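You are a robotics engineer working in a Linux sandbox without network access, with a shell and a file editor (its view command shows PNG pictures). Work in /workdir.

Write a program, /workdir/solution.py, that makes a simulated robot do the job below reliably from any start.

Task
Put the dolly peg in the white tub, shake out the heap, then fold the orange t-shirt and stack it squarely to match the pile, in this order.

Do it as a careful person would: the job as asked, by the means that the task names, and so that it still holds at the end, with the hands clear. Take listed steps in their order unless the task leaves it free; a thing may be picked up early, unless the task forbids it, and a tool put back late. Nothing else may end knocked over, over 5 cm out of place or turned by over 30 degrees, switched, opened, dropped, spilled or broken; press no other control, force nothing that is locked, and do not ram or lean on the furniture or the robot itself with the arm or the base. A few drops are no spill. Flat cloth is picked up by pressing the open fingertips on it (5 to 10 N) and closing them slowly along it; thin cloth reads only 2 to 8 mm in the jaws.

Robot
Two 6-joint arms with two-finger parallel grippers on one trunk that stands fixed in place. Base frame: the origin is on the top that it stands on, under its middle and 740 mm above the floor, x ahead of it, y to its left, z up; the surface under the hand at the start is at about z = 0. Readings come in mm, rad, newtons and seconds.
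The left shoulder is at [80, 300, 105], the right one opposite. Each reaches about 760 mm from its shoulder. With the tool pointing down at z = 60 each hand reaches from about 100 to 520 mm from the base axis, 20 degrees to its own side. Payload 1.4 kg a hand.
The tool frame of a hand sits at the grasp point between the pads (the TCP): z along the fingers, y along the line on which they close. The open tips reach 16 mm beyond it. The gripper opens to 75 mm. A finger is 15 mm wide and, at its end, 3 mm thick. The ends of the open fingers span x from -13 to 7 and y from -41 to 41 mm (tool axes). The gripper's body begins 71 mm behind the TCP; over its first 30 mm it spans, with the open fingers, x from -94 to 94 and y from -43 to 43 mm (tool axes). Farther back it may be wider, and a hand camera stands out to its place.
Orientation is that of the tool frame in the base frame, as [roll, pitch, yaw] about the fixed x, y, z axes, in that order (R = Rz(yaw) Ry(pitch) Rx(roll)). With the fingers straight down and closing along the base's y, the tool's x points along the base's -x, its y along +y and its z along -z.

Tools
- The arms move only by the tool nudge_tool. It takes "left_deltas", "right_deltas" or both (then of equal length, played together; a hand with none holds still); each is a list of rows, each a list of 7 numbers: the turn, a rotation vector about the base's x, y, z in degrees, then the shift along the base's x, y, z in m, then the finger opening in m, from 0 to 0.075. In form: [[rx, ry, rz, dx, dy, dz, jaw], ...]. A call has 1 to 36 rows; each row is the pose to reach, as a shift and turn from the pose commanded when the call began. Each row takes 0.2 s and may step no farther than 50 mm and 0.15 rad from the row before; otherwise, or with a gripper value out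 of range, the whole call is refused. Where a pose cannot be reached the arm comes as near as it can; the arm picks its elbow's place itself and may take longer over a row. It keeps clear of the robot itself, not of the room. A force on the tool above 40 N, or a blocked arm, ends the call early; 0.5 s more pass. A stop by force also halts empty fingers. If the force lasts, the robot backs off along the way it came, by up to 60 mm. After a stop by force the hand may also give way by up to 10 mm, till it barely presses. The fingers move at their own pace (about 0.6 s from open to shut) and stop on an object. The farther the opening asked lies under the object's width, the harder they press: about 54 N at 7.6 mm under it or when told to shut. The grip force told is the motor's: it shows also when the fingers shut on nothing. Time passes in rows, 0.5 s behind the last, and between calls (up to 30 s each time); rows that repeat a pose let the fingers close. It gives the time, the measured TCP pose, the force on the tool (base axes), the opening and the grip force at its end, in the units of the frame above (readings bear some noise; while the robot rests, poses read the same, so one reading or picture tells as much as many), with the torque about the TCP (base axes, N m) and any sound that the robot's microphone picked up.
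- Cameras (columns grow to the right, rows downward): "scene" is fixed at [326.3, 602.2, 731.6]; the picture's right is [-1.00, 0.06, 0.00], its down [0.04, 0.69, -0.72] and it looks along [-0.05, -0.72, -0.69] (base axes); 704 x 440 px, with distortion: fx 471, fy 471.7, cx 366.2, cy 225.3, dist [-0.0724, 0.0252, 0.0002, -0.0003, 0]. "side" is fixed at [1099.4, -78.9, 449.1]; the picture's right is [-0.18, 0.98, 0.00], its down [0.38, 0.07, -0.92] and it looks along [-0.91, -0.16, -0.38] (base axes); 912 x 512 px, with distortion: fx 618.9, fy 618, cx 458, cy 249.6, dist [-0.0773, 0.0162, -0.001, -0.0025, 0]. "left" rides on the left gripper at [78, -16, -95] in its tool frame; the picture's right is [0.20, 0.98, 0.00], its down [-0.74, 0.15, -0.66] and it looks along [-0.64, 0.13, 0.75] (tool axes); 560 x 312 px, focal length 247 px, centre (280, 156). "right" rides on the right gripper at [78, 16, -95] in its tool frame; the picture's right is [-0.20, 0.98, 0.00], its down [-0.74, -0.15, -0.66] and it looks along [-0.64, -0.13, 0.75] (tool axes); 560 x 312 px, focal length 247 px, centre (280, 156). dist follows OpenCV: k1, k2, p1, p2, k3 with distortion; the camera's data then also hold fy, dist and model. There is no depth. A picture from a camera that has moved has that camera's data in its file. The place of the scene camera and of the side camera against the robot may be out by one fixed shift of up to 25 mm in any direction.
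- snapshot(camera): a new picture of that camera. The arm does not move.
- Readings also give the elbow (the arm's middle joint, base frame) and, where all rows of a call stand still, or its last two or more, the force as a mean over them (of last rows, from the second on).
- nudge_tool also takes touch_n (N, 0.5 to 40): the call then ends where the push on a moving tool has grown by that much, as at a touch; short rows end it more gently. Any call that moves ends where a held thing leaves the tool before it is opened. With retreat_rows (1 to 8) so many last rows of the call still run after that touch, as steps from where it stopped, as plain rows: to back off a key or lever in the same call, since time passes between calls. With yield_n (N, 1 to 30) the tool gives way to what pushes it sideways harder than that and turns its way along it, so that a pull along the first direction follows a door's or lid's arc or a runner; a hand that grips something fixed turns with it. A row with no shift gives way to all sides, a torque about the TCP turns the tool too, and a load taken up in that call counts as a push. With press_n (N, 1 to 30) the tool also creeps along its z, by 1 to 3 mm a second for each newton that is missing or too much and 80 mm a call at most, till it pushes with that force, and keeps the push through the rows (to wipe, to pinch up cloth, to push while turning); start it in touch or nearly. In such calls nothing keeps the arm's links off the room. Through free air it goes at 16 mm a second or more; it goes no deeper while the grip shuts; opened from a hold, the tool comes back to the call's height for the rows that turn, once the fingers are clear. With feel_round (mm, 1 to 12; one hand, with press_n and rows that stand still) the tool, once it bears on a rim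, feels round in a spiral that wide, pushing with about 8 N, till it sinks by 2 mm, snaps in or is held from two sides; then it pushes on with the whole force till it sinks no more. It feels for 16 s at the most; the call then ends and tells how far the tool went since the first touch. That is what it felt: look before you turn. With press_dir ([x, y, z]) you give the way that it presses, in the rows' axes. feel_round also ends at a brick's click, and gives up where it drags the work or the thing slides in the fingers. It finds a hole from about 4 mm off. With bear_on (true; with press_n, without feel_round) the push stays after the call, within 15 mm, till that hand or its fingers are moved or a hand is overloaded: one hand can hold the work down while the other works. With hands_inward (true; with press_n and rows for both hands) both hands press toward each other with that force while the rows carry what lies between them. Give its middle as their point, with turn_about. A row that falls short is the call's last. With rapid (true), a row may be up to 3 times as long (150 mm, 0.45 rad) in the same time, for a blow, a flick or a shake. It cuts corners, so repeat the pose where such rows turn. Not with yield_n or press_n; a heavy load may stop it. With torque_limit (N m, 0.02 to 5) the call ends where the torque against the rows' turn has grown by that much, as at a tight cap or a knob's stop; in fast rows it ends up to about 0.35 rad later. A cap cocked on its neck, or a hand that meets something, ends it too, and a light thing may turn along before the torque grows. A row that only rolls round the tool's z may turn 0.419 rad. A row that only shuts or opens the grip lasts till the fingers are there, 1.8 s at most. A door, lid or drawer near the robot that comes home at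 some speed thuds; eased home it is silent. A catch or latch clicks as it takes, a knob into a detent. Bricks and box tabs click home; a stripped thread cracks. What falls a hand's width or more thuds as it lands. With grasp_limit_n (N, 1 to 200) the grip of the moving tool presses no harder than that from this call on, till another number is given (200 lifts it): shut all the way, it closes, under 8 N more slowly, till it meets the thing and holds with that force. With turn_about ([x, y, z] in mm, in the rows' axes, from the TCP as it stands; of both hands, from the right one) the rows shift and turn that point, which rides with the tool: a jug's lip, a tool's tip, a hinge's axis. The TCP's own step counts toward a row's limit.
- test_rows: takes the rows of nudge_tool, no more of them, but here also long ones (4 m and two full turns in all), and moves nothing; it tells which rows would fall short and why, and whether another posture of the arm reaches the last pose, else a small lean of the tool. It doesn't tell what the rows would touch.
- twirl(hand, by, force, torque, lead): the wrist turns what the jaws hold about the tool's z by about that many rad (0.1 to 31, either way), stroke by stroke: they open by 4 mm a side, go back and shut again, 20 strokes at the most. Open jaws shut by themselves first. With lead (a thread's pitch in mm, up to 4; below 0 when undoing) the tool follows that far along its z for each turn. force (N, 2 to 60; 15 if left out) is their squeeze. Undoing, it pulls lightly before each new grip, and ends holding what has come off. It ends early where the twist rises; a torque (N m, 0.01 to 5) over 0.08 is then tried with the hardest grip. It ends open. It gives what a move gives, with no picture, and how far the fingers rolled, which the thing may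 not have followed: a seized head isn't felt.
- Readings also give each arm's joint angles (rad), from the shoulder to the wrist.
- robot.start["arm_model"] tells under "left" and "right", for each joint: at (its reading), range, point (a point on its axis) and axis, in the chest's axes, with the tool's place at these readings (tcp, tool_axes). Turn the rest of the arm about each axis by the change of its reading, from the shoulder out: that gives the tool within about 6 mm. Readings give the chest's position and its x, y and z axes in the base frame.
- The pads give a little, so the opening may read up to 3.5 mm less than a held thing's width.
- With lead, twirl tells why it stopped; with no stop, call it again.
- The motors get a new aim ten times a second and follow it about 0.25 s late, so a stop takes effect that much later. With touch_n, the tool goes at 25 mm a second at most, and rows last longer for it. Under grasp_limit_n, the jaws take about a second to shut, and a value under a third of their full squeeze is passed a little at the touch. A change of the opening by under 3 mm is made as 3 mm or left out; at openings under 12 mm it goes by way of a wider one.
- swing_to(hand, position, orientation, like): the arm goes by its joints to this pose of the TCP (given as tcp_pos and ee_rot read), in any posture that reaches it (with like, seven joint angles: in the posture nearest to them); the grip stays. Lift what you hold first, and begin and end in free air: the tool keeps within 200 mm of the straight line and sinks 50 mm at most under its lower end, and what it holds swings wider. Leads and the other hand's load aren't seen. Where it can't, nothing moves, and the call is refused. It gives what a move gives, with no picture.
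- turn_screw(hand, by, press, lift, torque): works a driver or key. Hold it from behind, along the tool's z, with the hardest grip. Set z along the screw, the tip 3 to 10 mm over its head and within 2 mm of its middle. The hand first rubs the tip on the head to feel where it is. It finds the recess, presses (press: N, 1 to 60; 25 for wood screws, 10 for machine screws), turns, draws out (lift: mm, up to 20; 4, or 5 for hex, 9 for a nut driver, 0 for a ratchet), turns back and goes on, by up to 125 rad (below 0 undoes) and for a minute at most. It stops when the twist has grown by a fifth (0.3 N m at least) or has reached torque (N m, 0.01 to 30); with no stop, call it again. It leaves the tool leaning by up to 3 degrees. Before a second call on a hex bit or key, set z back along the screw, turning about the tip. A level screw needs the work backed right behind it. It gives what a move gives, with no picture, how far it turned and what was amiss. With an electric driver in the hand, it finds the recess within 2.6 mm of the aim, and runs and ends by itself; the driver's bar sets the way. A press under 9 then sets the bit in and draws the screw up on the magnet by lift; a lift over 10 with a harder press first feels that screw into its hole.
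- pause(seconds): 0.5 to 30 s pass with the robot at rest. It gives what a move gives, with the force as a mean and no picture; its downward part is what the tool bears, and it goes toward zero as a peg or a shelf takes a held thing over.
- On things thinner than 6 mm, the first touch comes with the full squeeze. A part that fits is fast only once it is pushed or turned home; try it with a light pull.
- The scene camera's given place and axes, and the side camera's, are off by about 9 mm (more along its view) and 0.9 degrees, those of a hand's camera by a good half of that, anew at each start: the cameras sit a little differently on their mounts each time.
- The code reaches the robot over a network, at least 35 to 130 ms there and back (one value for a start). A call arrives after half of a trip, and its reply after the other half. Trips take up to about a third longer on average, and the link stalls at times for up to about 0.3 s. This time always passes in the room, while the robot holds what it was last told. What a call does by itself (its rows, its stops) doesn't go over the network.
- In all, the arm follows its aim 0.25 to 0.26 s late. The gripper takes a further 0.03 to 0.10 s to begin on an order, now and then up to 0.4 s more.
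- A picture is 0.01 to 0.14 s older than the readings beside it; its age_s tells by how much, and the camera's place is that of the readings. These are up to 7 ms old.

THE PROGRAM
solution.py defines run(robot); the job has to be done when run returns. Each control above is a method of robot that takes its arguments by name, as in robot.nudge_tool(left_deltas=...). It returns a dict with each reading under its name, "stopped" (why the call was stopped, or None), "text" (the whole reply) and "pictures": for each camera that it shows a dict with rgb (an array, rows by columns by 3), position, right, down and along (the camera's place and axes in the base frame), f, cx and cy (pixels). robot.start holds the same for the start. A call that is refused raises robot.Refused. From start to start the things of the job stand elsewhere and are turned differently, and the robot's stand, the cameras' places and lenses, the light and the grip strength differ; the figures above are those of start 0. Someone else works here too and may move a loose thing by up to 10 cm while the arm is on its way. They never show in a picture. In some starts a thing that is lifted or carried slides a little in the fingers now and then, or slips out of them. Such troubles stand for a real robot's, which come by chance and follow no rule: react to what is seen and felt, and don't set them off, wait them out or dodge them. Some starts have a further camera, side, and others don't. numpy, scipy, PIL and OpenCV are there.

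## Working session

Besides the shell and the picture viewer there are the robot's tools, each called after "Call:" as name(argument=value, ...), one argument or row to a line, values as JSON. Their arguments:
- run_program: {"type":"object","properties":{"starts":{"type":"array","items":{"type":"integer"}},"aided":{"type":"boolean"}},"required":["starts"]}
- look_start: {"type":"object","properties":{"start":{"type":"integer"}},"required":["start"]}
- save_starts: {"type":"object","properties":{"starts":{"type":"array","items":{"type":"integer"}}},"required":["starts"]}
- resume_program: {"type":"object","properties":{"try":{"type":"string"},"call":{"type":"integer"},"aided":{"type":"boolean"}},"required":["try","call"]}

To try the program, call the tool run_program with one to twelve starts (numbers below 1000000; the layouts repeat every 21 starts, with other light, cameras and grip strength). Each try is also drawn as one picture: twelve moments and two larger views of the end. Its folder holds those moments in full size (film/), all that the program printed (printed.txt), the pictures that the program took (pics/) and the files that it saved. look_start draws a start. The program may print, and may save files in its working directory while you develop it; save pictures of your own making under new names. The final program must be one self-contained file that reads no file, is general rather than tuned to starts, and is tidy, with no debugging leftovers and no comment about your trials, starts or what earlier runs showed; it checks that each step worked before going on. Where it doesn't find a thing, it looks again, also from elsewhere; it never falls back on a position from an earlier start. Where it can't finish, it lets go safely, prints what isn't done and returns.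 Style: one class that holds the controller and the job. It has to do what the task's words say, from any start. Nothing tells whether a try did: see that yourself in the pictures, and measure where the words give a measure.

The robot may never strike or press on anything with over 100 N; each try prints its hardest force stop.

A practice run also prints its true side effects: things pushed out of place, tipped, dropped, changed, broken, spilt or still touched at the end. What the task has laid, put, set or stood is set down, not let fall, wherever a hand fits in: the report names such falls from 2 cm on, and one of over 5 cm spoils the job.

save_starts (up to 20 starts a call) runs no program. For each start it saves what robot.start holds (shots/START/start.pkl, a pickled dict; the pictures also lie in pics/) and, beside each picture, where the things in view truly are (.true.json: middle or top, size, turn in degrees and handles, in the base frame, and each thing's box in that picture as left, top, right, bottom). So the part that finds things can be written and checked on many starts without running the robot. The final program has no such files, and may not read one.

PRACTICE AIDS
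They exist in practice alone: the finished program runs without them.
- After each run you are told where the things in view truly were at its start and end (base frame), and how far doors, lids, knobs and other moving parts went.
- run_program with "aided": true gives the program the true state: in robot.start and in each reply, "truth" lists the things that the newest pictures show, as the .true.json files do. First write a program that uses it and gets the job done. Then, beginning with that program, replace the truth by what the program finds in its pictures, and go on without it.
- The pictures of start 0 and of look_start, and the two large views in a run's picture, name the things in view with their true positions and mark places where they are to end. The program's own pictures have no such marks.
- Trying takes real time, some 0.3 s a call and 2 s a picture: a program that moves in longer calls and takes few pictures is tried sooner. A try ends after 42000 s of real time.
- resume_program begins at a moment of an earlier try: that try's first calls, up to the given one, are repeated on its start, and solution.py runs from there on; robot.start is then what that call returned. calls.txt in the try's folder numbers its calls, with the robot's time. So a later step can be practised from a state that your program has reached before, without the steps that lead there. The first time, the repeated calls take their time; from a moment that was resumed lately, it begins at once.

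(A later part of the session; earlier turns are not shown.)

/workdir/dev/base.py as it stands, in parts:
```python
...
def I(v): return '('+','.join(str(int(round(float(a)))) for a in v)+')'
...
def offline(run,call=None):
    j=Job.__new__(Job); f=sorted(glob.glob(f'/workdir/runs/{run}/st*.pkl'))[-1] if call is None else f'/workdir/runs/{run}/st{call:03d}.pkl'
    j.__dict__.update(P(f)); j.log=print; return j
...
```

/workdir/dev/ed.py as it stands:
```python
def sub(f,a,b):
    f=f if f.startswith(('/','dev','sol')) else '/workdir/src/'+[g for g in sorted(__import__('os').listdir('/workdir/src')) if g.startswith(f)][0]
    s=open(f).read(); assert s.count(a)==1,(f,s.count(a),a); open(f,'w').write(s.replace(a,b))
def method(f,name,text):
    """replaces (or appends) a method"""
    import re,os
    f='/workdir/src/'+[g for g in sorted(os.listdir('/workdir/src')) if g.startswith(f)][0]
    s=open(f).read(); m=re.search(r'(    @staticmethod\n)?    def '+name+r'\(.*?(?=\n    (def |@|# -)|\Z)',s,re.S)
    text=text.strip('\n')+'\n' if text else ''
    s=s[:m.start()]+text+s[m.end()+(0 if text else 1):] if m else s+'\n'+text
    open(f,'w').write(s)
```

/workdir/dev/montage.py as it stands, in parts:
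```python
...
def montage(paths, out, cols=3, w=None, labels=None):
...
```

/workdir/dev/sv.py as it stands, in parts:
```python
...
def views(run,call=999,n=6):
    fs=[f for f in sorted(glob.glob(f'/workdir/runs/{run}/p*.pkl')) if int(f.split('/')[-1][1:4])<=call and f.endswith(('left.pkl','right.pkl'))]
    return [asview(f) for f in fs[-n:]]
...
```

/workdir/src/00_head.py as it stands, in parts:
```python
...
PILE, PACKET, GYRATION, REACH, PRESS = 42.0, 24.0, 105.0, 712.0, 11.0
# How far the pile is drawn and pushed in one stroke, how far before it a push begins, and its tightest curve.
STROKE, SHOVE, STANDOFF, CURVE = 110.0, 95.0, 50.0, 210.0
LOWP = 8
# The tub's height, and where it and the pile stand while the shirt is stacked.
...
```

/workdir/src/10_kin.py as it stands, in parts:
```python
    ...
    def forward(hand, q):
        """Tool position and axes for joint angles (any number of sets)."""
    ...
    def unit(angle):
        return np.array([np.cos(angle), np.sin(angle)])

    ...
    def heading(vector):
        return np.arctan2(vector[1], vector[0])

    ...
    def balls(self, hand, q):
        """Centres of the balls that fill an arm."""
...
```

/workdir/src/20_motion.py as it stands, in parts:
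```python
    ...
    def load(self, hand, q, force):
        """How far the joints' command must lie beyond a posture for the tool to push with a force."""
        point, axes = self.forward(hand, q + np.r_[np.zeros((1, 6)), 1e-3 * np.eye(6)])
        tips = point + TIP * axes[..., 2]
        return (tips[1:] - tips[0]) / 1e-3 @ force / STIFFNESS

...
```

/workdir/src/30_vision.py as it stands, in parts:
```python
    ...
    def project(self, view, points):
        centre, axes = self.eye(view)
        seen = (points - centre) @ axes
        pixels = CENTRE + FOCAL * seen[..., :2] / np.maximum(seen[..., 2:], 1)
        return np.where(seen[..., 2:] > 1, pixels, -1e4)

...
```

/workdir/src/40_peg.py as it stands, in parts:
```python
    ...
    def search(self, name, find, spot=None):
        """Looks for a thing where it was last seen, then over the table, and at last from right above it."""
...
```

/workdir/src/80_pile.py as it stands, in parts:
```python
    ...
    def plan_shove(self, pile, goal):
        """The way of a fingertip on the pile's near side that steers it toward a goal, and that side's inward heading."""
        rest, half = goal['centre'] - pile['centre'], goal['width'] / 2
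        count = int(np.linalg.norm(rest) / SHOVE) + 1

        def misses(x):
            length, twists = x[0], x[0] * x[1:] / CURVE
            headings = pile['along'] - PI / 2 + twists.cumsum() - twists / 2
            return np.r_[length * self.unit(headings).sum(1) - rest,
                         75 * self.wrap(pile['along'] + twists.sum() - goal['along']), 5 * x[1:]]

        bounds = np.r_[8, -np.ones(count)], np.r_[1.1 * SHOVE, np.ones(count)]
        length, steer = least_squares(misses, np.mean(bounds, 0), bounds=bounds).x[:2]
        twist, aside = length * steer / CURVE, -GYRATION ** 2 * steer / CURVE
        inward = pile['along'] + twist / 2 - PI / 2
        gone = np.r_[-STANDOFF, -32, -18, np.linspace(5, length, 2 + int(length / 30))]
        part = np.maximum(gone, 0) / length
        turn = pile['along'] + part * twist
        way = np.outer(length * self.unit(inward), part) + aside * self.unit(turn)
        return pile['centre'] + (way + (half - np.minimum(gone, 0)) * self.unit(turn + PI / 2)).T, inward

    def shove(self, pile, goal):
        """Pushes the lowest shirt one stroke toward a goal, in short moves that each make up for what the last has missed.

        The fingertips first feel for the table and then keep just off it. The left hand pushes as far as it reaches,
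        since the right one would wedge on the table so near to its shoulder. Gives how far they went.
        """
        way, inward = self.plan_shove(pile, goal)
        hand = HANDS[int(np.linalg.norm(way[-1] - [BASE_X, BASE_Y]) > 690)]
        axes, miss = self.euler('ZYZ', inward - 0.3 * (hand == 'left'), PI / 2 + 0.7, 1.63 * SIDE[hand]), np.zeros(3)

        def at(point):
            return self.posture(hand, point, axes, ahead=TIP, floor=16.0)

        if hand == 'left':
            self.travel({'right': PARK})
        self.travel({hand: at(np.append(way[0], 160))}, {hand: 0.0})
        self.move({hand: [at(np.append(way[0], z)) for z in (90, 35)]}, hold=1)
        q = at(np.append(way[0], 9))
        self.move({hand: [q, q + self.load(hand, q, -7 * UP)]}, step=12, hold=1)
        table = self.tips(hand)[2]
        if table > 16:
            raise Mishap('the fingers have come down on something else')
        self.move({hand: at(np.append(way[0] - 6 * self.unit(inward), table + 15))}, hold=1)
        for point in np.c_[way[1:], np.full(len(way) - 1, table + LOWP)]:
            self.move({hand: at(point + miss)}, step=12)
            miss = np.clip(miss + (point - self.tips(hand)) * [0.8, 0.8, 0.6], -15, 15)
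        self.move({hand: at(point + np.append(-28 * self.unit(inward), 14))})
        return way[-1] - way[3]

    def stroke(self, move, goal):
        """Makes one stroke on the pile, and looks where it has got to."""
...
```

Call:
run_program(
  starts=[1,3,7,9,11,12,13,20],
  aided=true,
)

```text
start 1: the program ran to its end; ended at 351 s after 283 calls; force stops 0; side effects: none; picture: runs/056_start1/film.png
truly, at the start (base frame, mm): dolly peg middle [451.0, -272.0, 9.0], turned 3.0 degrees; dolly tub top [538.0, -276.0, 4.0], turned 2.0 degrees; orange t-shirt middle [236.0, -197.0, 32.0], its own corners (two of the hem, then the upper outer ends) [[240.0, -276.0, 1.0], [231.0, -204.0, 1.0], [334.0, -148.0, 1.0], [159.0, -252.0, 1.0]], the middle of its top edge [258.0, -113.0, 5.0], 21% lying open; white tub middle [538.0, -276.0, 23.0], turned 2.0 degrees; brass thumb nut middle [500.0, 336.0, -185.0], turned -180.0 degrees; brass thumb nut middle [554.0, 336.0, -185.0], turned -180.0 degrees; fretwork board middle [527.0, 228.0, -190.0], turned 180.0 degrees; brass thumb nut middle [608.0, 336.0, -185.0], turned -180.0 degrees; folded blue t-shirt middle [761.0, -186.0, 31.0], turned 28.0 degrees; folded white t-shirt middle [773.0, -184.0, 10.0], turned 25.0 degrees
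truly, at the end (base frame, mm): dolly peg middle [363.0, -266.0, 9.0], turned 12.0 degrees; dolly tub top [541.0, -270.0, 4.0], turned 1.0 degrees; orange t-shirt middle [438.0, 216.0, 18.0], its own corners (two of the hem, then the upper outer ends) [[501.0, 127.0, 17.0], [442.0, 106.0, 26.0], [418.0, 131.0, 1.0], [494.0, 274.0, 29.0]], the middle of its top edge [346.0, 242.0, 2.0], 31% lying open
LOWP=8

start 3: the program ran to its end; ended at 373 s after 292 calls; force stops 0; side effects: none; picture: runs/056_start3/film.png
truly, at the start (base frame, mm): dolly peg middle [444.0, -224.0, 9.0], turned 10.0 degrees; dolly tub top [545.0, -240.0, 4.0], turned -1.0 degrees; orange t-shirt middle [254.0, -203.0, 32.0], its own corners (two of the hem, then the upper outer ends) [[250.0, -124.0, 1.0], [259.0, -196.0, 1.0], [156.0, -252.0, 1.0], [331.0, -148.0, 1.0]], the middle of its top edge [232.0, -287.0, 5.0], 21% lying open; white tub middle [545.0, -240.0, 23.0], turned -1.0 degrees; folded blue t-shirt middle [812.0, -163.0, 31.0], turned 30.0 degrees
truly, at the end (base frame, mm): dolly peg middle [344.0, -233.0, 9.0], turned 3.0 degrees; dolly tub top [549.0, -231.0, 4.0], turned 0.0 degrees; orange t-shirt middle [426.0, 217.0, 21.0], its own corners (two of the hem, then the upper outer ends) [[345.0, 74.0, 2.0], [424.0, 113.0, 12.0], [482.0, 235.0, 34.0], [401.0, 169.0, 1.0]], the middle of its top edge [537.0, 279.0, 8.0], 25% lying open
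LOWP=8

start 7: the program ran to its end; ended at 356 s after 265 calls; force stops 0; side effects: none; picture: runs/056_start7/film.png
truly, at the start (base frame, mm): dolly peg middle [435.0, -298.0, 9.0], turned -18.0 degrees; dolly tub top [536.0, -287.0, 4.0], turned 0.0 degrees; orange t-shirt middle [254.0, -203.0, 32.0], its own corners (two of the hem, then the upper outer ends) [[250.0, -124.0, 1.0], [259.0, -196.0, 1.0], [156.0, -252.0, 1.0], [331.0, -148.0, 1.0]], the middle of its top edge [232.0, -287.0, 5.0], 21% lying open; white tub middle [536.0, -287.0, 23.0], turned 0.0 degrees; folded blue t-shirt middle [745.0, -189.0, 31.0], turned 17.0 degrees; folded white t-shirt middle [749.0, -187.0, 10.0], turned 14.0 degrees
truly, at the end (base frame, mm): dolly peg middle [358.0, -304.0, 9.0], turned 22.0 degrees; dolly tub top [540.0, -284.0, 4.0], turned 0.0 degrees; orange t-shirt middle [431.0, 219.0, 24.0], its own corners (two of the hem, then the upper outer ends) [[424.0, 51.0, 2.0], [354.0, 191.0, 9.0], [531.0, 252.0, 12.0], [523.0, 321.0, 27.0]], the middle of its top edge [434.0, 147.0, 26.0], 23% lying open
LOWP=10

start 9: the program ran to its end; ended at 335 s after 267 calls; force stops 0; side effects: none; picture: runs/056_start9/film.png
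truly, at the start (base frame, mm): dolly peg middle [439.0, -282.0, 9.0], turned 26.0 degrees; dolly tub top [551.0, -314.0, 4.0], turned -8.0 degrees; orange t-shirt middle [236.0, -197.0, 32.0], its own corners (two of the hem, then the upper outer ends) [[240.0, -276.0, 1.0], [231.0, -204.0, 1.0], [334.0, -148.0, 1.0], [159.0, -252.0, 1.0]], the middle of its top edge [258.0, -113.0, 5.0], 21% lying open; white tub middle [551.0, -314.0, 23.0], turned -8.0 degrees; fretwork board middle [527.0, 228.0, -190.0], turned 180.0 degrees; folded blue t-shirt middle [774.0, -156.0, 31.0], turned -19.0 degrees; folded white t-shirt middle [779.0, -161.0, 10.0], turned -22.0 degrees
truly, at the end (base frame, mm): dolly peg middle [387.0, -303.0, 9.0], turned 70.0 degrees; dolly tub top [554.0, -309.0, 4.0], turned -8.0 degrees; orange t-shirt middle [417.0, 200.0, 16.0], its own corners (two of the hem, then the upper outer ends) [[473.0, 110.0, 19.0], [451.0, 112.0, 33.0], [398.0, 103.0, 1.0], [480.0, 269.0, 24.0]], the middle of its top edge [325.0, 214.0, 23.0], 32% lying open
LOWP=10

start 11: the program ran to its end; ended at 320 s after 263 calls; force stops 0; side effects: none; picture: runs/056_start11/film.png
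truly, at the start (base frame, mm): dolly peg middle [450.0, -237.0, 9.0], turned 7.0 degrees; dolly tub top [557.0, -298.0, 4.0], turned 8.0 degrees; orange t-shirt middle [236.0, -197.0, 32.0], its own corners (two of the hem, then the upper outer ends) [[240.0, -276.0, 1.0], [231.0, -204.0, 1.0], [334.0, -148.0, 1.0], [159.0, -252.0, 1.0]], the middle of its top edge [258.0, -113.0, 5.0], 21% lying open; white tub middle [557.0, -298.0, 23.0], turned 8.0 degrees; folded blue t-shirt middle [777.0, -220.0, 31.0], turned 28.0 degrees; folded white t-shirt middle [788.0, -218.0, 10.0], turned 25.0 degrees
truly, at the end (base frame, mm): dolly peg middle [357.0, -230.0, 9.0], turned 15.0 degrees; dolly tub top [561.0, -290.0, 4.0], turned 8.0 degrees; orange t-shirt middle [446.0, 197.0, 16.0], its own corners (two of the hem, then the upper outer ends) [[465.0, 103.0, 37.0], [450.0, 130.0, 37.0], [434.0, 118.0, 1.0], [497.0, 267.0, 37.0]], the middle of its top edge [349.0, 213.0, 5.0], 33% lying open
LOWP=8

start 12: the program ran to its end; ended at 374 s after 289 calls; force stops 0; side effects: none; picture: runs/056_start12/film.png
truly, at the start (base frame, mm): dolly peg middle [434.0, -232.0, 9.0], turned -15.0 degrees; dolly tub top [554.0, -295.0, 4.0], turned -9.0 degrees; orange t-shirt middle [236.0, -197.0, 32.0], its own corners (two of the hem, then the upper outer ends) [[240.0, -276.0, 1.0], [231.0, -204.0, 1.0], [334.0, -148.0, 1.0], [159.0, -252.0, 1.0]], the middle of its top edge [258.0, -113.0, 5.0], 21% lying open; white tub middle [554.0, -295.0, 23.0], turned -9.0 degrees; folded blue t-shirt middle [762.0, -174.0, 31.0], turned 11.0 degrees; folded white t-shirt middle [764.0, -172.0, 10.0], turned 9.0 degrees
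truly, at the end (base frame, mm): dolly peg middle [342.0, -237.0, 9.0], turned 12.0 degrees; dolly tub top [557.0, -290.0, 4.0], turned -9.0 degrees; orange t-shirt middle [439.0, 207.0, 17.0], its own corners (two of the hem, then the upper outer ends) [[492.0, 126.0, 14.0], [416.0, 90.0, 24.0], [424.0, 126.0, 1.0], [516.0, 271.0, 34.0]], the middle of its top edge [335.0, 239.0, 8.0], 32% lying open
LOWP=10
173 the fingers have come down on something else
185 the fingers have come down on something else
197 the fingers have come down on something else

start 13: the program ran to its end; ended at 337 s after 262 calls; force stops 0; side effects: none; picture: runs/056_start13/film.png
truly, at the start (base frame, mm): dolly peg middle [452.0, -244.0, 9.0], turned 11.0 degrees; dolly tub top [550.0, -255.0, 4.0], turned 4.0 degrees; orange t-shirt middle [254.0, -203.0, 32.0], its own corners (two of the hem, then the upper outer ends) [[250.0, -124.0, 1.0], [259.0, -196.0, 1.0], [156.0, -252.0, 1.0], [331.0, -148.0, 1.0]], the middle of its top edge [232.0, -287.0, 5.0], 21% lying open; white tub middle [550.0, -255.0, 23.0], turned 4.0 degrees; folded blue t-shirt middle [734.0, -267.0, 31.0], turned 7.0 degrees; folded white t-shirt middle [738.0, -265.0, 10.0], turned 4.0 degrees
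truly, at the end (base frame, mm): dolly peg middle [353.0, -212.0, 9.0], turned 6.0 degrees; dolly tub top [552.0, -246.0, 4.0], turned 4.0 degrees; orange t-shirt middle [418.0, 242.0, 22.0], its own corners (two of the hem, then the upper outer ends) [[338.0, 93.0, 2.0], [419.0, 141.0, 16.0], [478.0, 266.0, 26.0], [403.0, 172.0, 1.0]], the middle of its top edge [525.0, 311.0, 16.0], 26% lying open
LOWP=8

start 20: the program ran to its end; ended at 383 s after 301 calls; force stops 0; side effects: none; picture: runs/056_start20/film.png
truly, at the start (base frame, mm): dolly peg middle [435.0, -228.0, 9.0], turned -7.0 degrees; dolly tub top [549.0, -244.0, 4.0], turned 3.0 degrees; orange t-shirt middle [254.0, -203.0, 32.0], its own corners (two of the hem, then the upper outer ends) [[250.0, -124.0, 1.0], [259.0, -196.0, 1.0], [156.0, -252.0, 1.0], [331.0, -148.0, 1.0]], the middle of its top edge [232.0, -287.0, 5.0], 21% lying open; white tub middle [549.0, -244.0, 23.0], turned 3.0 degrees; folded blue t-shirt middle [800.0, -194.0, 31.0], turned 35.0 degrees; folded white t-shirt middle [811.0, -192.0, 10.0], turned 33.0 degrees
truly, at the end (base frame, mm): dolly peg middle [347.0, -216.0, 9.0], turned 5.0 degrees; dolly tub top [551.0, -238.0, 4.0], turned 3.0 degrees; orange t-shirt middle [439.0, 219.0, 21.0], its own corners (two of the hem, then the upper outer ends) [[539.0, 304.0, 38.0], [447.0, 126.0, 40.0], [535.0, 323.0, 1.0], [364.0, 85.0, 1.0]], the middle of its top edge [449.0, 188.0, 2.0], 25% lying open
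LOWP=10
```

```bash
cd /workdir; python3 dev/strokes.py 056 | sed 's/orange [^w]*w0. //'; grep -a -A8 'STROKE shove' runs/056_start12/log.txt | cut -c1-150 | head -50
```

```text
-- 1
HOME (757,-189) 120 (225,189)
laid -> blue 437,-172,10 white +4,+1,-2 orange 12..174 284..492
shove (424,-176) 100 (222,185) -> blue 493,-177,-22 white +7,-5,-2 orange -251..-109 258..465
shove (480,-179) 68 (223,185) -> blue 567,-197,-8 white +16,-2,-2 orange -242..-85 296..512
shove (555,-201) 83 (222,185) -> blue 620,-205,-11 white +15,-1,-2 orange -315..-161 285..500
shove (609,-209) 80 (225,185) -> blue 680,-204,13 white +5,+2,-2 z 0 18 10 12 13 5 4 7
shove (670,-209) 104 (222,186) -> blue 748,-175,32 white +12,-3,-2 z 0 16 13 14 4 5 7 12
-- 3
HOME (826,-153) 121 (221,185)
laid -> blue 421,-182,4 white +8,+1,-3 orange -61..98 251..498
shove (428,-177) 95 (220,187) -> blue 487,-188,-18 white +9,-3,-3 orange -220..-155 196..484
shove (495,-184) 73 (220,187) -> blue 564,-206,-6 white +16,-1,-2 orange -248..-135 246..517
shove (573,-202) 86 (218,185) -> blue 637,-206,7 white +6,+2,-3 z 2 26 11 10 10 7 6 13
shove (645,-201) 97 (221,185) -> blue 714,-192,11 white +5,+2,-3 z 1 17 11 10 8 5 7 12 9
shove (726,-187) 101 (220,187) -> blue 754,-181,20 white +9,+1,-2 z 1 14 10 13 11 6 10
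shove (766,-175) 112 (222,188) -> blue 798,-159,34 white +14,-3,-3 z 0 8 9 12 10 6 7 11
-- 7
HOME (740,-182) 108 (218,184)
laid -> blue 434,-180,5 white +8,+2,-3 orange -41..120 302..490
shove (426,-178) 96 (220,181) -> blue 499,-184,-18 white +7,-2,-2 orange -233..-130 245..482
shove (492,-183) 73 (222,180) -> blue 574,-196,1 white +6,+1,-1 orange -202..-55 317..516
shove (567,-196) 91 (216,182) -> blue 658,-195,0 white +2,+0,-1 z -4 12 7 7 9 10 10 12
shove (652,-194) 90 (218,182) -> blue 735,-174,28 white +6,-3,+0 z -6 10 9 5 1 3 6 4
-- 9
HOME (778,-160) 72 (225,184)
laid -> blue 418,-178,-16 white +11,-1,-3 orange -157..-18 259..491
shove (417,-182) 74 (222,184) -> blue 487,-173,12 white +3,+1,-2 orange -51..112 264..499
shove (488,-177) 102 (221,184) -> blue 550,-164,12 white -10,+3,-2 orange -114..48 269..503
shove (552,-171) 103 (222,185) -> blue 621,-154,4 white -4,+3,-3 orange -238..-78 253..493
shove (625,-161) 95 (223,184) -> blue 702,-144,8 white -6,+5,-3 z -2 16 10 11 4 8 9 8
shove (705,-152) 98 (221,182) -> blue 769,-153,-27 white -7,-2,-2 z -2 7 10 12 8 10 13 20
-- 11
HOME (771,-215) 121 (224,187)
laid -> blue 436,-176,14 white +6,+2,-3 orange 51..190 237..481
shove (421,-175) 104 (221,185) -> blue 501,-180,-21 white +5,-5,-1 orange -233..-106 221..466
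shove (488,-180) 70 (221,183) -> blue 578,-218,-35 white +4,-6,-1 orange -399..-265 170..389
shove (566,-216) 56 (225,184) -> blue 633,-239,-6 white +11,-1,-1 z 0 11 8 8 10 7 7 8
shove (622,-238) 84 (221,186) -> blue 699,-233,13 white +0,+2,-1 z -1 17 9 7 6 2 7 7
shove (688,-232) 103 (220,185) -> blue 764,-204,33 white +9,-5,-1 z -2 13 13 10 1 1 5 8
-- 12
HOME (760,-171) 104 (223,183)
laid -> blue 430,-175,3 white +10,-1,-3 orange -59..84 307..482
shove (426,-175) 94 (221,184) -> blue 504,-181,-17 white +11,-4,-3 orange -276..-115 257..461
shove (501,-184) 74 (224,183) -> blue 504,-181,-17 white +11,-4,-3 orange -276..-115 257..461
shove (498,-183) 74 (221,180) -> blue 504,-181,-17 white +11,-4,-3 orange -276..-115 257..461
shove (500,-183) 75 (223,182) -> blue 504,-181,-17 white +11,-4,-3 orange -276..-115 257..461
shove (499,-182) 74 (221,184) -> blue 588,-192,2 white -32,+0,-14 orange -224..-80 328..506
shove (587,-196) 92 (220,181) -> blue 706,-159,23 white -41,+6,-14 z -3 18 13 11 10 -2 5 5
shove (706,-157) 117 (219,184) -> blue 780,-166,1 white -32,+1,-14 z -4 9 7 4 6 9 7
-- 13
HOME (732,-280) 98 (223,188)
laid -> blue 437,-171,6 white +10,+1,-3 orange -73..93 264..487
shove (429,-178) 95 (221,188) -> blue 494,-178,-23 white +3,-3,+0 orange -268..-189 180..456
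shove (485,-186) 67 (221,184) -> blue 553,-213,-47 white +6,-5,+0 orange -443..-365 44..311
shove (545,-222) 43 (223,184) -> blue 593,-243,-20 white +6,-2,+0 z 1 13 5 6 8 9 7 10
shove (584,-254) 69 (220,185) -> blue 650,-256,-11 white +12,+0,+0 z 1 15 10 11 11 8 10 5
shove (642,-269) 78 (221,186) -> blue 724,-252,12 white +1,+3,+0 z 0 18 10 12 5 5 8 10 10
-- 20
HOME (797,-202) 126 (221,184)
laid -> blue 434,-172,4 white +9,+1,-2 orange -20..111 243..506
shove (423,-178) 94 (217,183) -> blue 503,-189,-36 white +9,-5,-3 orange -314..-229 147..431
shove (493,-195) 53 (217,186) -> blue 562,-219,-11 white +15,-0,-2 orange -232..-143 252..539
shove (551,-228) 79 (217,184) -> blue 636,-227,-4 white +13,-0,-2 z 0 16 11 10 11 11 9 5
shove (625,-238) 85 (217,185) -> blue 712,-217,20 white +9,+0,-2 z -1 15 15 6 8 7 9 10
shove (707,-229) 109 (219,182) -> blue 782,-176,42 white +10,-4,-2 z -3 10 8 8 7 6 7 9 9
STROKE shove pile (426,-175) 94 (221,184)
[150] travel<shove t=178/521  |r (239,-375,329) e(-4,3,4) F(0,1,-3) w=0.0
[151] travel<shove t=180/523  |l (272,-174,152) e(-10,-5,-8) F(-2,6,-3) w=0.0
[152] shove<m t=182/524  |l (282,-171,35) e(-2,-3,0) F(-1,0,2) w=0.0
[153] shove<m t=185/526  |l (279,-167,6) e(9,-13,36) F(-1,-2,9) w=0.0
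[154] shove<m t=186/527  |l (277,-169,12) e(0,-1,-8) F(1,-2,-3) w=0.0
[155] shove<m t=187/528  |l (301,-169,21) e(0,-2,6) F(0,6,1) w=0.0
[156] shove<m t=189/529  |l (315,-165,19) e(0,-1,7) F(-1,0,1) w=0.0
[157] shove<m t=190/530  |l (339,-163,14) e(0,0,4) F(-2,5,0) w=0.0
--
STROKE shove pile (501,-184) 74 (224,183)
[170] travel<shove t=206/548  |r (241,-373,329) e(-3,5,4) F(0,1,-3) w=0.0
[171] travel<shove t=208/550  |l (346,-183,149) e(-9,-5,-11) F(-4,6,-3) w=0.0
[172] shove<m t=210/552  |l (350,-182,35) e(-5,-4,0) F(0,0,2) w=0.0
[173] shove<m t=213/554  |l (350,-185,18) e(10,-26,57) F(0,-1,10) w=0.0
FAILED the fingers have come down on something else
[174] rise<withdraw t=214/555  |l (328,-165,176) e(-1,-11,6) F(0,0,0) w=0.0
[175] travel<look_at_pile t=217/557  |l (226,373,337) e(-8,0,2) F(0,-1,2) w=0.0
[176] travel<look_down t=219/559  |r (559,-205,209) e(4,2,-12) F(-5,1,-4) w=0.0
--
STROKE shove pile (498,-183) 74 (221,180)
[182] travel<shove t=224/564  |r (239,-368,328) e(-5,9,3) F(-1,2,-3) w=0.0
[183] travel<shove t=227/566  |l (338,-185,159) e(-13,-9,-1) F(-4,4,-3) w=0.0
[184] shove<m t=229/568  |l (344,-179,36) e(-8,-2,1) F(-1,0,2) w=0.0
[185] shove<m t=231/570  |l (345,-182,19) e(9,-24,57) F(-2,4,10) w=0.0
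FAILED the fingers have come down on something else
[186] rise<withdraw t=233/571  |l (325,-163,174) e(-1,-11,4) F(0,1,1) w=0.0
[187] travel<look_at_pile t=235/573  |l (228,372,337) e(-6,-2,1) F(-1,0,2) w=0.0
[188] travel<look_down t=238/575  |r (552,-203,214) e(0,3,-6) F(-4,-1,-2) w=0.0
--
STROKE shove pile (500,-183) 75 (223,182)
[194] travel<shove t=242/580  |r (242,-371,327) e(-2,7,2) F(-1,1,-3) w=0.0
[195] travel<shove t=245/582  |l (340,-183,152) e(-15,-6,-8) F(-4,6,-4) w=0.0
[196] shove<m t=247/584  |l (350,-178,36) e(-5,-1,1) F(0,-1,2) w=0.0
[197] shove<m t=250/586  |l (349,-183,18) e(9,-24,56) F(-1,2,11) w=0.0
FAILED the fingers have come down on something else
[198] rise<withdraw t=251/588  |l (328,-161,175) e(-1,-8,5) F(1,1,-1) w=0.0
[199] travel<look_at_pile t=254/590  |l (228,375,338) e(-6,2,2) F(-1,-1,2) w=0.0
[200] travel<look_down t=256/591  |r (556,-205,212) e(2,1,-8) F(-2,0,-2) w=0.0
--
STROKE shove pile (499,-182) 74 (221,184)
[206] travel<shove t=260/596  |r (242,-372,329) e(-2,6,4) F(-1,1,-1) w=0.0
[207] travel<shove t=264/599  |l (345,-184,159) e(-9,-9,-1) F(-1,5,-2) w=0.0
[208] shove<m t=266/600  |l (346,-178,34) e(-8,-3,-1) F(0,0,1) w=0.0
[209] shove<m t=268/603  |l (351,-180,15) e(13,-24,54) F(2,-1,9) w=0.0
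[210] shove<m t=270/604  |l (349,-176,21) e(1,-2,-9) F(1,-1,-2) w=0.0
[211] shove<m t=271/605  |l (374,-185,36) e(3,-5,10) F(-1,4,0) w=0.0
[212] shove<m t=272/606  |l (381,-181,25) e(-1,-2,6) F(-2,6,-1) w=0.0
[213] shove<m t=273/608  |l (405,-188,24) e(-2,1,5) F(-3,6,0) w=0.0
--
```

```bash
cd /workdir; sed -i 's/\\|r \\(/\\|[rl] \\(/' dev/strokes.py; python3 dev/strokes.py 056 | sed 's/orange [^w]*w0. //' | grep -v 'HOME\|laid' | awk '/^--/{n=0} {n++; if(n<=4) print}'; cat > /tmp/t.py <<'E'
import sys; sys.path.insert(0,'/workdir/dev')
from base import *
for run,calls in (('056_start12',(153,173,209)),):
  for c in calls:
    j=offline(run,c); D_=[]
    with open(f'/workdir/runs/{run}/dyn.pkl','rb') as f:
        try:
            while 1: D_.append(pickle.load(f))
        except EOFError: pass
    d=dict(D_)[c]['left']; q=d[1]+j.error['left'][:6]; p,A=j.forward('left',q); b=j.balls('left',q)
    print(c,q,'err',np.degrees(j.error['left'][:6]),'tip',I(p+16*A[:,2]),'pitch',np.degrees(np.arcsin(-A[2,2])).round(),'head',np.degrees(j.heading(A[:,2])).round(),'torque',d[3]); print([I(x) for x in p+BODY@A.T]); print([I([*x[:2],x[2]-r]) for x,r in zip(b,RADII)][:14]); print(j.blocks)
E
python3 /tmp/t.py; ls runs/056_start12/p17* runs/056_start12/p18*; grep -a TRUE runs/056_start12/log.txt | cut -c1-90
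```

```text
-- 1
shove (424,-176) 100 (222,185) -> blue 493,-177,-22 white +7,-5,-2 z -5 2 8 1 2 1 2 5
shove (480,-179) 68 (223,185) -> blue 567,-197,-8 white +16,-2,-2 z -4 5 6 6 2 2 5 4 5
shove (555,-201) 83 (222,185) -> blue 620,-205,-11 white +15,-1,-2 z -6 5 6 7 0 2 1 4
-- 3
shove (428,-177) 95 (220,187) -> blue 487,-188,-18 white +9,-3,-3 z 5 15 16 16 13 12 13 12
shove (495,-184) 73 (220,187) -> blue 564,-206,-6 white +16,-1,-2 z 5 12 21 16 10 10 14 13
shove (573,-202) 86 (218,185) -> blue 637,-206,7 white +6,+2,-3 z 2 26 11 10 10 7 6 13
-- 7
shove (426,-178) 96 (220,181) -> blue 499,-184,-18 white +7,-2,-2 z 4 14 16 14 15 15 15 19
shove (492,-183) 73 (222,180) -> blue 574,-196,1 white +6,+1,-1 z 3 10 20 14 13 11 15 14
shove (567,-196) 91 (216,182) -> blue 658,-195,0 white +2,+0,-1 z -4 12 7 7 9 10 10 12
-- 9
shove (417,-182) 74 (222,184) -> blue 487,-173,12 white +3,+1,-2 z 3 10 15 14 15 14 18 19 18
shove (488,-177) 102 (221,184) -> blue 550,-164,12 white -10,+3,-2 z 3 26 18 6 18 22 23 24
shove (552,-171) 103 (222,185) -> blue 621,-154,4 white -4,+3,-3 z 3 20 6 7 11 12 13 9
-- 11
shove (421,-175) 104 (221,185) -> blue 501,-180,-21 white +5,-5,-1 z 4 11 12 16 8 7 7 8 20
shove (488,-180) 70 (221,183) -> blue 578,-218,-35 white +4,-6,-1 z 2 13 16 13 8 6 11 10 12
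shove (566,-216) 56 (225,184) -> blue 633,-239,-6 white +11,-1,-1 z 0 11 8 8 10 7 7 8
-- 12
shove (426,-175) 94 (221,184) -> blue 504,-181,-17 white +11,-4,-3 z 6 12 21 19 14 16 16 15
shove (501,-184) 74 (224,183) -> blue 504,-181,-17 white +11,-4,-3 z 
shove (498,-183) 74 (221,180) -> blue 504,-181,-17 white +11,-4,-3 z 
-- 13
shove (429,-178) 95 (221,188) -> blue 494,-178,-23 white +3,-3,+0 z 4 13 15 5 12 14 16 19
shove (485,-186) 67 (221,184) -> blue 553,-213,-47 white +6,-5,+0 z 2 13 13 16 6 7 10 11
shove (545,-222) 43 (223,184) -> blue 593,-243,-20 white +6,-2,+0 z 1 13 5 6 8 9 7 10
-- 20
shove (423,-178) 94 (217,183) -> blue 503,-189,-36 white +9,-5,-3 z 4 15 17 18 14 13 14 15 14
shove (493,-195) 53 (217,186) -> blue 562,-219,-11 white +15,-0,-2 z 3 17 15 15 14 12 14 16
shove (551,-228) 79 (217,184) -> blue 636,-227,-4 white +13,-0,-2 z 0 16 11 10 11 11 9 5
153 [ 1.4   0.76  1.46  0.42  2.26 -0.72] err [ 0.12 -0.15  0.36  1.99  0.19  1.41] tip (279,-167,6) pitch 43.0 head -20.0 torque [0.03, -0.06, -0.03]
['(209,-41,68)', '(226,-47,52)', '(247,-56,112)', '(264,-62,96)', '(159,-222,32)', '(213,-244,95)', '(199,-116,33)', '(254,-137,96)', '(47,-181,153)', '(91,-199,204)']
['(262,-165,3)', '(224,-179,25)', '(215,-191,78)', '(172,-174,29)', '(180,-225,47)', '(162,-171,78)', '(219,-20,56)', '(194,-72,82)', '(167,-110,98)', '(138,-162,99)', '(145,-201,122)', '(151,-235,142)', '(133,-128,152)', '(122,-67,187)']
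{'tub': {'centre': array([ 224., -337.]), 'length': 162.0, 'width': 116.0, 'along': np.float64(0.0), 'height': 45.0}}
173 [ 1.27  0.77  1.47  0.19  2.16 -1.03] err [ 0.12 -0.15  0.36  1.99  0.19  1.41] tip (350,-185,18) pitch 39.0 head -27.0 torque [0.0, -0.05, -0.02]
['(293,-50,76)', '(309,-58,61)', '(326,-69,122)', '(342,-77,107)', '(222,-223,37)', '(269,-251,104)', '(276,-123,41)', '(323,-151,107)', '(109,-167,150)', '(147,-189,205)']
['(332,-180,15)', '(291,-189,34)', '(277,-199,87)', '(240,-177,34)', '(240,-228,54)', '(227,-172,83)', '(305,-30,64)', '(272,-78,89)', '(240,-112,103)', '(203,-160,102)', '(213,-193,133)', '(222,-220,160)', '(189,-115,147)', '(171,-56,183)']
{'tub': {'centre': array([ 224., -337.]), 'length': 162.0, 'width': 116.0, 'along': np.float64(0.0), 'height': 45.0}}
209 [ 1.26  0.76  1.51  0.17  2.15 -1.03] err [ 0.12 -0.15  0.36  1.99  0.19  1.41] tip (351,-180,15) pitch 39.0 head -27.0 torque [-0.04, -0.01, 0.06]
['(294,-44,72)', '(311,-53,57)', '(327,-63,119)', '(344,-72,103)', '(223,-218,35)', '(270,-246,102)', '(277,-118,38)', '(324,-145,104)', '(111,-161,149)', '(150,-183,203)']
['(333,-176,12)', '(292,-184,31)', '(279,-194,85)', '(241,-172,32)', '(242,-223,52)', '(228,-166,80)', '(307,-25,60)', '(274,-73,86)', '(242,-107,100)', '(205,-154,100)', '(215,-187,131)', '(224,-214,158)', '(191,-110,144)', '(172,-51,182)']
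{'tub': {'centre': array([ 224., -337.]), 'length': 162.0, 'width': 116.0, 'along': np.float64(0.0), 'height': 45.0}}
runs/056_start12/p177_right.pkl
runs/056_start12/p177_right.png
runs/056_start12/p179_right.pkl
runs/056_start12/p179_right.png
runs/056_start12/p180_scene.pkl
runs/056_start12/p180_scene.png
runs/056_start12/p181_side.pkl
runs/056_start12/p181_side.png
runs/056_start12/p189_right.pkl
runs/056_start12/p189_right.png
TRUE tub tub (236,-341) -90 orange (434,66,13) (556,303,33) (391,317,3) (306,192,2) neck (
TRUE  blue (630,-147) 33 white (642,-145) 30 tub (236,-341) -90 orange (434,66,13) (556,30
TRUE  blue (520,-159) 9 white (524,-158) 6 tub (236,-341) -90 orange (434,66,13) (556,303,
TRUE  blue (430,-175) 3 white (440,-175) 0 tub (236,-341) -90 orange (434,66,13) (556,303,
TRUE laid blue (430,-175) 3 white (440,-175) 0 tub (236,-341) -90 orange (434,66,13) (556,
TRUE  blue (504,-181) -17 white (513,-188) -20 tub (236,-341) -90 orange (434,66,13) (556,
TRUE  blue (504,-181) -17 white (513,-188) -20 tub (236,-341) -90 orange (434,66,13) (556,
TRUE  blue (504,-181) -17 white (513,-188) -20 tub (236,-341) -90 orange (434,66,13) (556,
TRUE  blue (504,-181) -17 white (513,-188) -20 tub (236,-341) -90 orange (434,66,13) (556,
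TRUE  blue (588,-192) 2 white (556,-193) -12 tub (236,-341) -90 orange (434,66,13) (556,30
TRUE  white (666,-170) 9 blue (706,-159) 23 tub (236,-341) -90 orange (434,66,13) (556,303
TRUE  white (748,-166) -13 blue (780,-166) 1 orange (434,66,13) (556,303,33) (391,317,3) (
TRUE tub tub (557,-290) -9 white (748,-166) -13 blue (780,-166) 1 orange (434,66,13) (556,
TRUE end orange (434,66,13) (556,303,33) (391,317,3) (306,192,2) neck (335,239,8) own (492
```

```bash
cd /workdir; python3 - <<'E'
import pickle,cv2,numpy as np
for f in ('p180_scene','p181_side'):
    p=pickle.load(open(f'runs/056_start12/{f}.pkl','rb')); print([(t['name'],t.get('centre'),t.get('yaw')) for t in p['truth']])
import glob
for f in sorted(glob.glob('runs/056_start12/p1[4-9]*_s*.pkl')):
    p=pickle.load(open(f,'rb')); print(f,[(t.get('centre'),t.get('yaw')) for t in p['truth'] if 'peg' in t['name']])
a=cv2.imread('runs/056_start12/p179_right.png'); b=cv2.imread('runs/056_start12/p180_scene.png'); o=np.zeros((440,1264,3),np.uint8); o[:312,:560]=a; o[:,560:]=b[:440,:704]; cv2.imwrite('view/a.png',o)
E
```

```text
[('dolly peg', [341.0, -239.0, 9.0], 4.0), ('dolly tub', None, -90.0), ('orange t-shirt', [439.0, 207.0, 17.0], None), ('folded blue t-shirt', [504.0, -181.0, 31.0], -17.0), ('folded white t-shirt', [513.0, -188.0, 10.0], -20.0), ('white tub', [236.0, -341.0, 23.0], -90.0)]
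[('dolly peg', [341.0, -239.0, 9.0], 4.0), ('dolly tub', None, -90.0), ('orange t-shirt', [439.0, 207.0, 17.0], None), ('folded blue t-shirt', [504.0, -181.0, 31.0], -17.0), ('folded white t-shirt', [513.0, -188.0, 10.0], -20.0), ('white tub', [236.0, -341.0, 23.0], -90.0)]
runs/056_start12/p141_scene.pkl [([343.0, -240.0, 9.0], 3.0)]
runs/056_start12/p142_side.pkl [([343.0, -240.0, 9.0], 3.0)]
runs/056_start12/p143_scene.pkl [([343.0, -240.0, 9.0], 3.0)]
runs/056_start12/p144_side.pkl [([343.0, -240.0, 9.0], 3.0)]
runs/056_start12/p168_scene.pkl [([343.0, -240.0, 9.0], 3.0)]
runs/056_start12/p169_side.pkl [([343.0, -240.0, 9.0], 3.0)]
runs/056_start12/p180_scene.pkl [([341.0, -239.0, 9.0], 4.0)]
runs/056_start12/p181_side.pkl [([341.0, -239.0, 9.0], 4.0)]
runs/056_start12/p192_scene.pkl [([341.0, -239.0, 9.0], 4.0)]
runs/056_start12/p193_side.pkl [([341.0, -239.0, 9.0], 4.0)]
```

View /workdir/view/a.png

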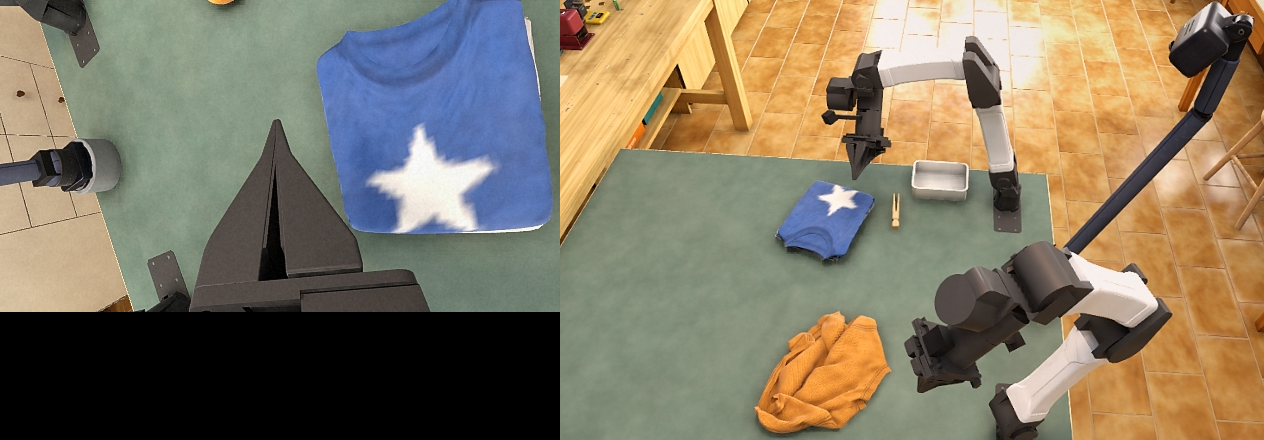

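```bash
cd /workdir; cat > /tmp/e.py <<'E'
import sys; sys.path.insert(0,'/workdir/dev')
from ed import *
sub('80','-GYRATION ** 2 * steer / CURVE','-SHOVE_GYRATION ** 2 * steer / CURVE')
sub('80','table + LOWP','table + 7.5')
sub('00','''# How far the pile is drawn and pushed in one stroke, how far before it a push begins, and its tightest curve.
STROKE, SHOVE, STANDOFF, CURVE = 110.0, 95.0, 50.0, 210.0
LOWP = 8''','''# How far the pile is drawn in one stroke.
STROKE = 110.0
# A push on the pile: its length, how far before the pile it begins, its tightest curve, and how the pile resists turning.
SHOVE, STANDOFF, CURVE, SHOVE_GYRATION = 100.0, 50.0, 200.0, 82.0''')
E
python3 /tmp/e.py; cat dev/sv.py; cat > dev/pk.py <<'E'
"""pk.py RUN [starts]: the packet from above as the program sees it, with the true pile"""
import sys; sys.path.insert(0,'/workdir/dev')
from sv import *
import re
run=sys.argv[1]; only=sys.argv[2:]; ims=[];labs=[]; S=float(os.environ.get('S',1.2))
for d in sorted(glob.glob(f'/workdir/runs/{run}_*'),key=lambda d:int(d.split('start')[-1].split('_')[0])):
    r=d.split('/')[-1]; k=r.split('start')[-1]
    if only and k not in only: continue
    L=open(d+'/log.txt').read().split('\n')
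    for i,l in enumerate(L):
        if not l.startswith('PACKET'): continue
        call=int(l.split()[1]); t=[m for m in L[:i] if m.startswith('TRUE laid')][-1]; m=re.search(r'blue (\S+) (\S+)',t)
        if m: c=np.array(eval(m[1]),float); a=np.radians(float(m[2]))
        else: p=offline(r,call).blocks['pile']; c=p['centre']; a=p['along']-PI/2
        j=offline(r,call); v=views(r,call,2)[0]; A=np.array([Job.unit(a),Job.unit(a+PI/2)])
        n=int(300*S); g=(np.arange(n)-n/2)/S; U,W=np.meshgrid(g,-g); pts=np.dstack([c[0]+U*A[0,0]+W*A[1,0],c[1]+U*A[0,1]+W*A[1,1],np.full(U.shape,60.)])
        px=np.float32(j.project(v,pts)-0.5); raw=P(sorted(glob.glob(f'{d}/p*_right.pkl'),key=lambda f:abs(int(f.split('/p')[-1][:3])-call+2))[0])['rgb']
        im=cv2.remap(np.ascontiguousarray(raw[...,::-1]),px[...,0],px[...,1],cv2.INTER_CUBIC)
        f=lambda p:(int(n/2+p[0]*S),int(n/2-p[1]*S)); cv2.rectangle(im,f((-94.5,114.5)),f((94.5,-114.5)),(255,255,0),1)
        if 'orange' in t:
            for e,mm in enumerate(re.findall(r'\([-\d,]+\)',t.split('orange')[1])[:7]): cv2.circle(im,f((np.array(eval(mm))[:2]-c)@A.T),3,(0,0,255) if e<4 else (255,0,255) if e==4 else (0,255,0),1)
        ims.append(im); labs.append(k+' '+open(d+'/printed.txt').readline().strip().split('cap')[0]+L[i+1][7:9])
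montage(ims,'/workdir/view/a.png',min(len(ims),int(os.environ.get('C',4))),None,labs)
E
python3 dev/pk.py 055
```

```text
"""sv.py run:call ... : fused survey (4 views ending at or before call) with outline"""
import sys; sys.path.insert(0,'/workdir/dev')
from show import *
def views(run,call=999,n=6):
    fs=[f for f in sorted(glob.glob(f'/workdir/runs/{run}/p*.pkl')) if int(f.split('/')[-1][1:4])<=call and f.endswith(('left.pkl','right.pkl'))]
    return [asview(f) for f in fs[-n:]]
def fused(j,vs,z=5):
    r,c=np.indices(GRID); x,y=ORIGIN[0]+CELL*c,ORIGIN[1]+CELL*r; tot=np.zeros(GRID+(3,)); W=np.zeros(GRID)
    for v in vs:
        e=j.eye(v)[0]; im=j.from_above(v,np.where(j.hidden(v)[...,None],np.nan,v['rgb']),z); w=np.isfinite(im[...,0])/((x-e[0])**2+(y-e[1])**2+e[2]**2)**6*1e30
        tot+=np.nan_to_num(im)*w[...,None]; W+=w
    return tot/np.maximum(W,1e-30)[...,None]
if __name__=='__main__':
    ims=[]; k=float(os.environ.get('S',1)); X=eval(os.environ.get('X','(60,720)')); Y=eval(os.environ.get('Y','(-340,400)'))
    for a in sys.argv[1:]:
        run,call,n=(a.split(':')+['',''])[:3]; j=offline(run); vs=views(run,int(call or 999),int(n or 6))
        try: o=j.cloth(vs); hem=j.find_hem(o) or []
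        except RuntimeError: o=np.zeros((1,2)); hem=[]
        ims.append(disp(fused(j,vs),X,Y,k,vs[-1]['truth'],hem,[o] if os.environ.get('O') else []))
    montage(ims,'/workdir/view/a.png',min(len(ims),max(1,1650//ims[0].shape[1])),None,sys.argv[1:])
```

View /workdir/view/a.png

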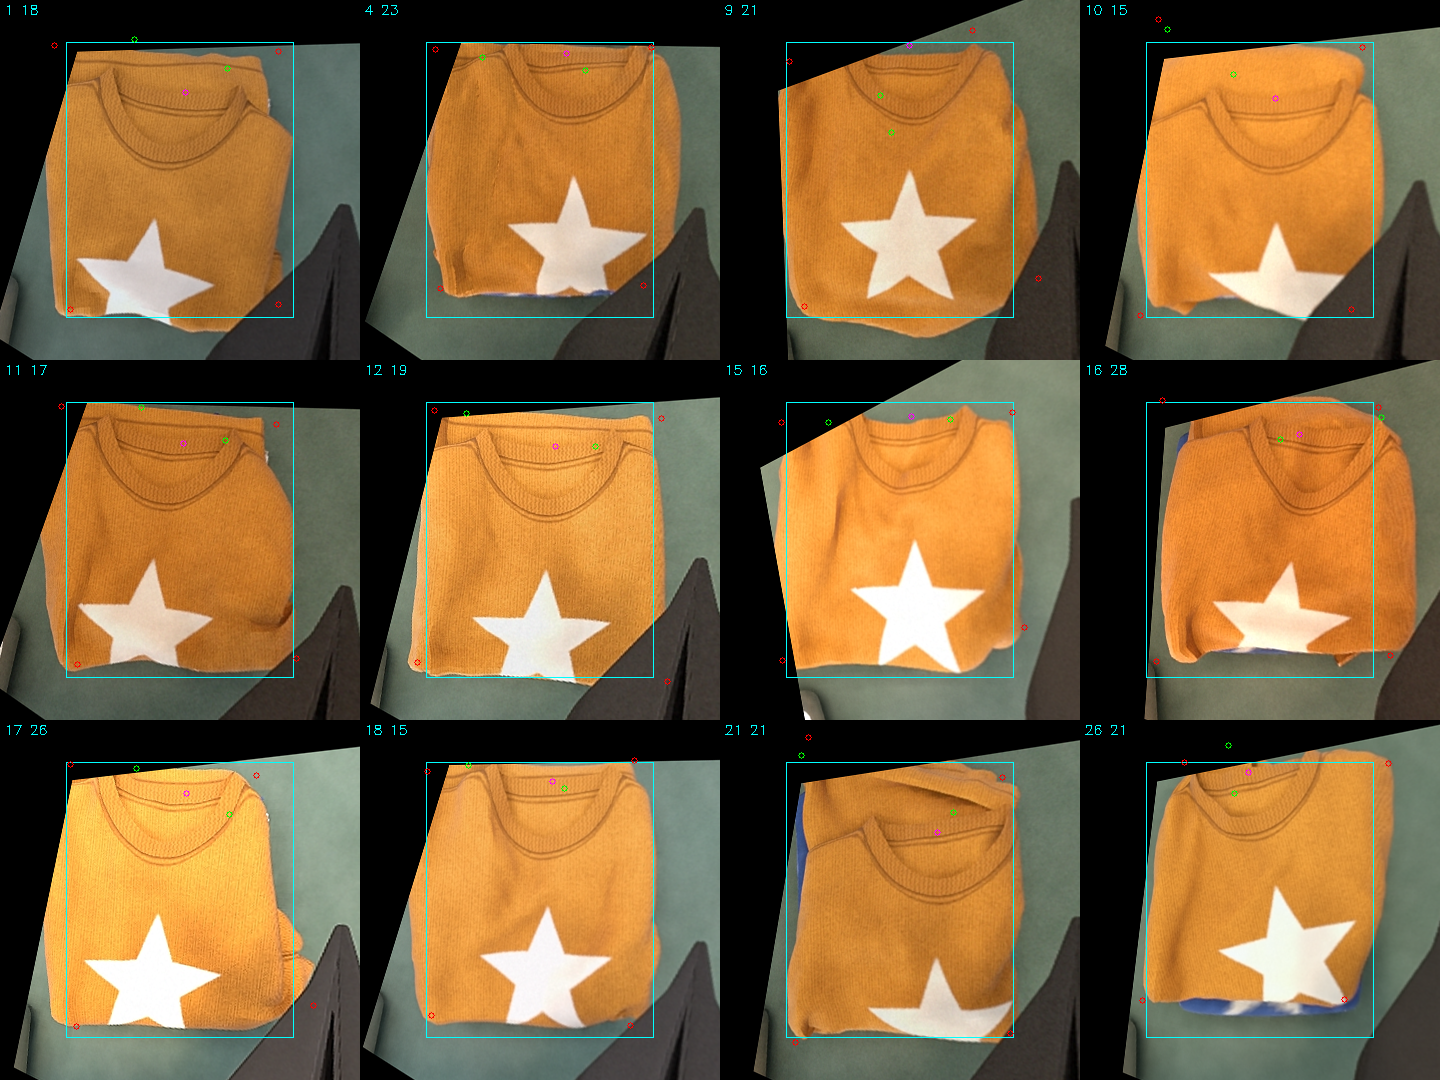

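```bash
cd /workdir; cat dev/halv.py; W=f C=4 python3 dev/res.py 055 >/dev/null; python3 -c "
import cv2; a=cv2.imread('/workdir/view/a.png'); cv2.imwrite('/workdir/view/b.png',cv2.resize(a,None,fx=.75,fy=.75,interpolation=cv2.INTER_AREA))"; W=h C=4 python3 dev/res.py 055 >/dev/null;  python3 -c "
import cv2; a=cv2.imread('/workdir/view/a.png'); cv2.imwrite('/workdir/view/a.png',cv2.resize(a,None,fx=.75,fy=.75,interpolation=cv2.INTER_AREA))"; python3 dev/halv.py 055
```

```text
"""halv.py RUN: shape numbers of the halved shirt and of the packet as the hand cameras see them"""
import sys; sys.path.insert(0,'/workdir/dev')
from sv import *
import re
run=sys.argv[1]
for d in sorted(glob.glob(f'/workdir/runs/{run}_*'),key=lambda d:int(d.split('start')[-1].split('_')[0])):
    r=d.split('/')[-1]; L=open(d+'/log.txt').read().split('\n')
    for i,l in enumerate(L):
        if re.match(r'RELEASE \d+ halve',l):
            c=[int(x.split()[1]) for x in L[i:] if x.startswith('LOOK')]
            if not c: continue
            j=offline(r,c[0]); vs=views(r,c[0],6); o=j.cloth(vs); b=j.box(o)
            try:
                mid,out=j.side(o,j.unit(-PI/2)); al=out[::-1]*[-1,1]; ends=j.crossing(o,mid-30*out,al); cen=np.mean(ends,0)
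                dep=[np.linalg.norm(np.subtract(*j.crossing(o,cen+k*al,out))) for k in (-97,0,97)]
                print(r,'area',int(cv2.contourArea(o)),'box',I([b['length'],b['width'],np.degrees(b['along'])]),'fold',round(np.linalg.norm(ends[0]-ends[1])),I(cen),round(np.degrees(j.heading(out))),'deep',I(dep),'sleeves',I([((o-cen)@al).min(),((o-cen)@al).max()]),'star',j.face_up(vs,o))
            except Exception as e: print(r,repr(e))
055_start1 area 75506 box (413,234,2) fold 367 (385,-17) -87 deep (228,172,224) sleeves (-224,186) star False
055_start4 area 66718 box (384,234,0) fold 310 (363,-21) -89 deep (220,152,218) sleeves (-204,178) star False
055_start9 area 73462 box (425,231,178) fold 308 (366,-19) -91 deep (206,216,198) sleeves (-231,191) star True
055_start10 area 74114 box (453,246,179) fold 406 (361,-7) -92 deep (196,176,212) sleeves (-226,224) star False
055_start11 area 71824 box (413,228,3) fold 355 (381,-21) -86 deep (223,165,221) sleeves (-229,181) star False
055_start12 area 72944 box (418,227,1) fold 364 (368,-23) -89 deep (218,142,216) sleeves (-221,195) star False
055_start15 area 64312 box (384,223,1) fold 320 (368,-21) -88 deep (212,136,202) sleeves (-183,199) star False
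055_start16 area 67176 box (436,231,179) fold 369 (370,-2) -87 deep (216,118,186) sleeves (-227,200) star False
055_start17 area 71662 box (414,228,2) fold 359 (381,-19) -87 deep (225,190,212) sleeves (-227,183) star False
055_start18 area 68428 box (418,221,2) fold 321 (374,-15) -86 deep (213,138,207) sleeves (-231,185) star False
055_start21 area 80156 box (449,255,179) fold 400 (358,-11) -92 deep (244,200,222) sleeves (-219,228) star False
055_start26 area 69724 box (449,241,180) fold 372 (354,-4) -90 deep (184,172,204) sleeves (-204,244) star False
```

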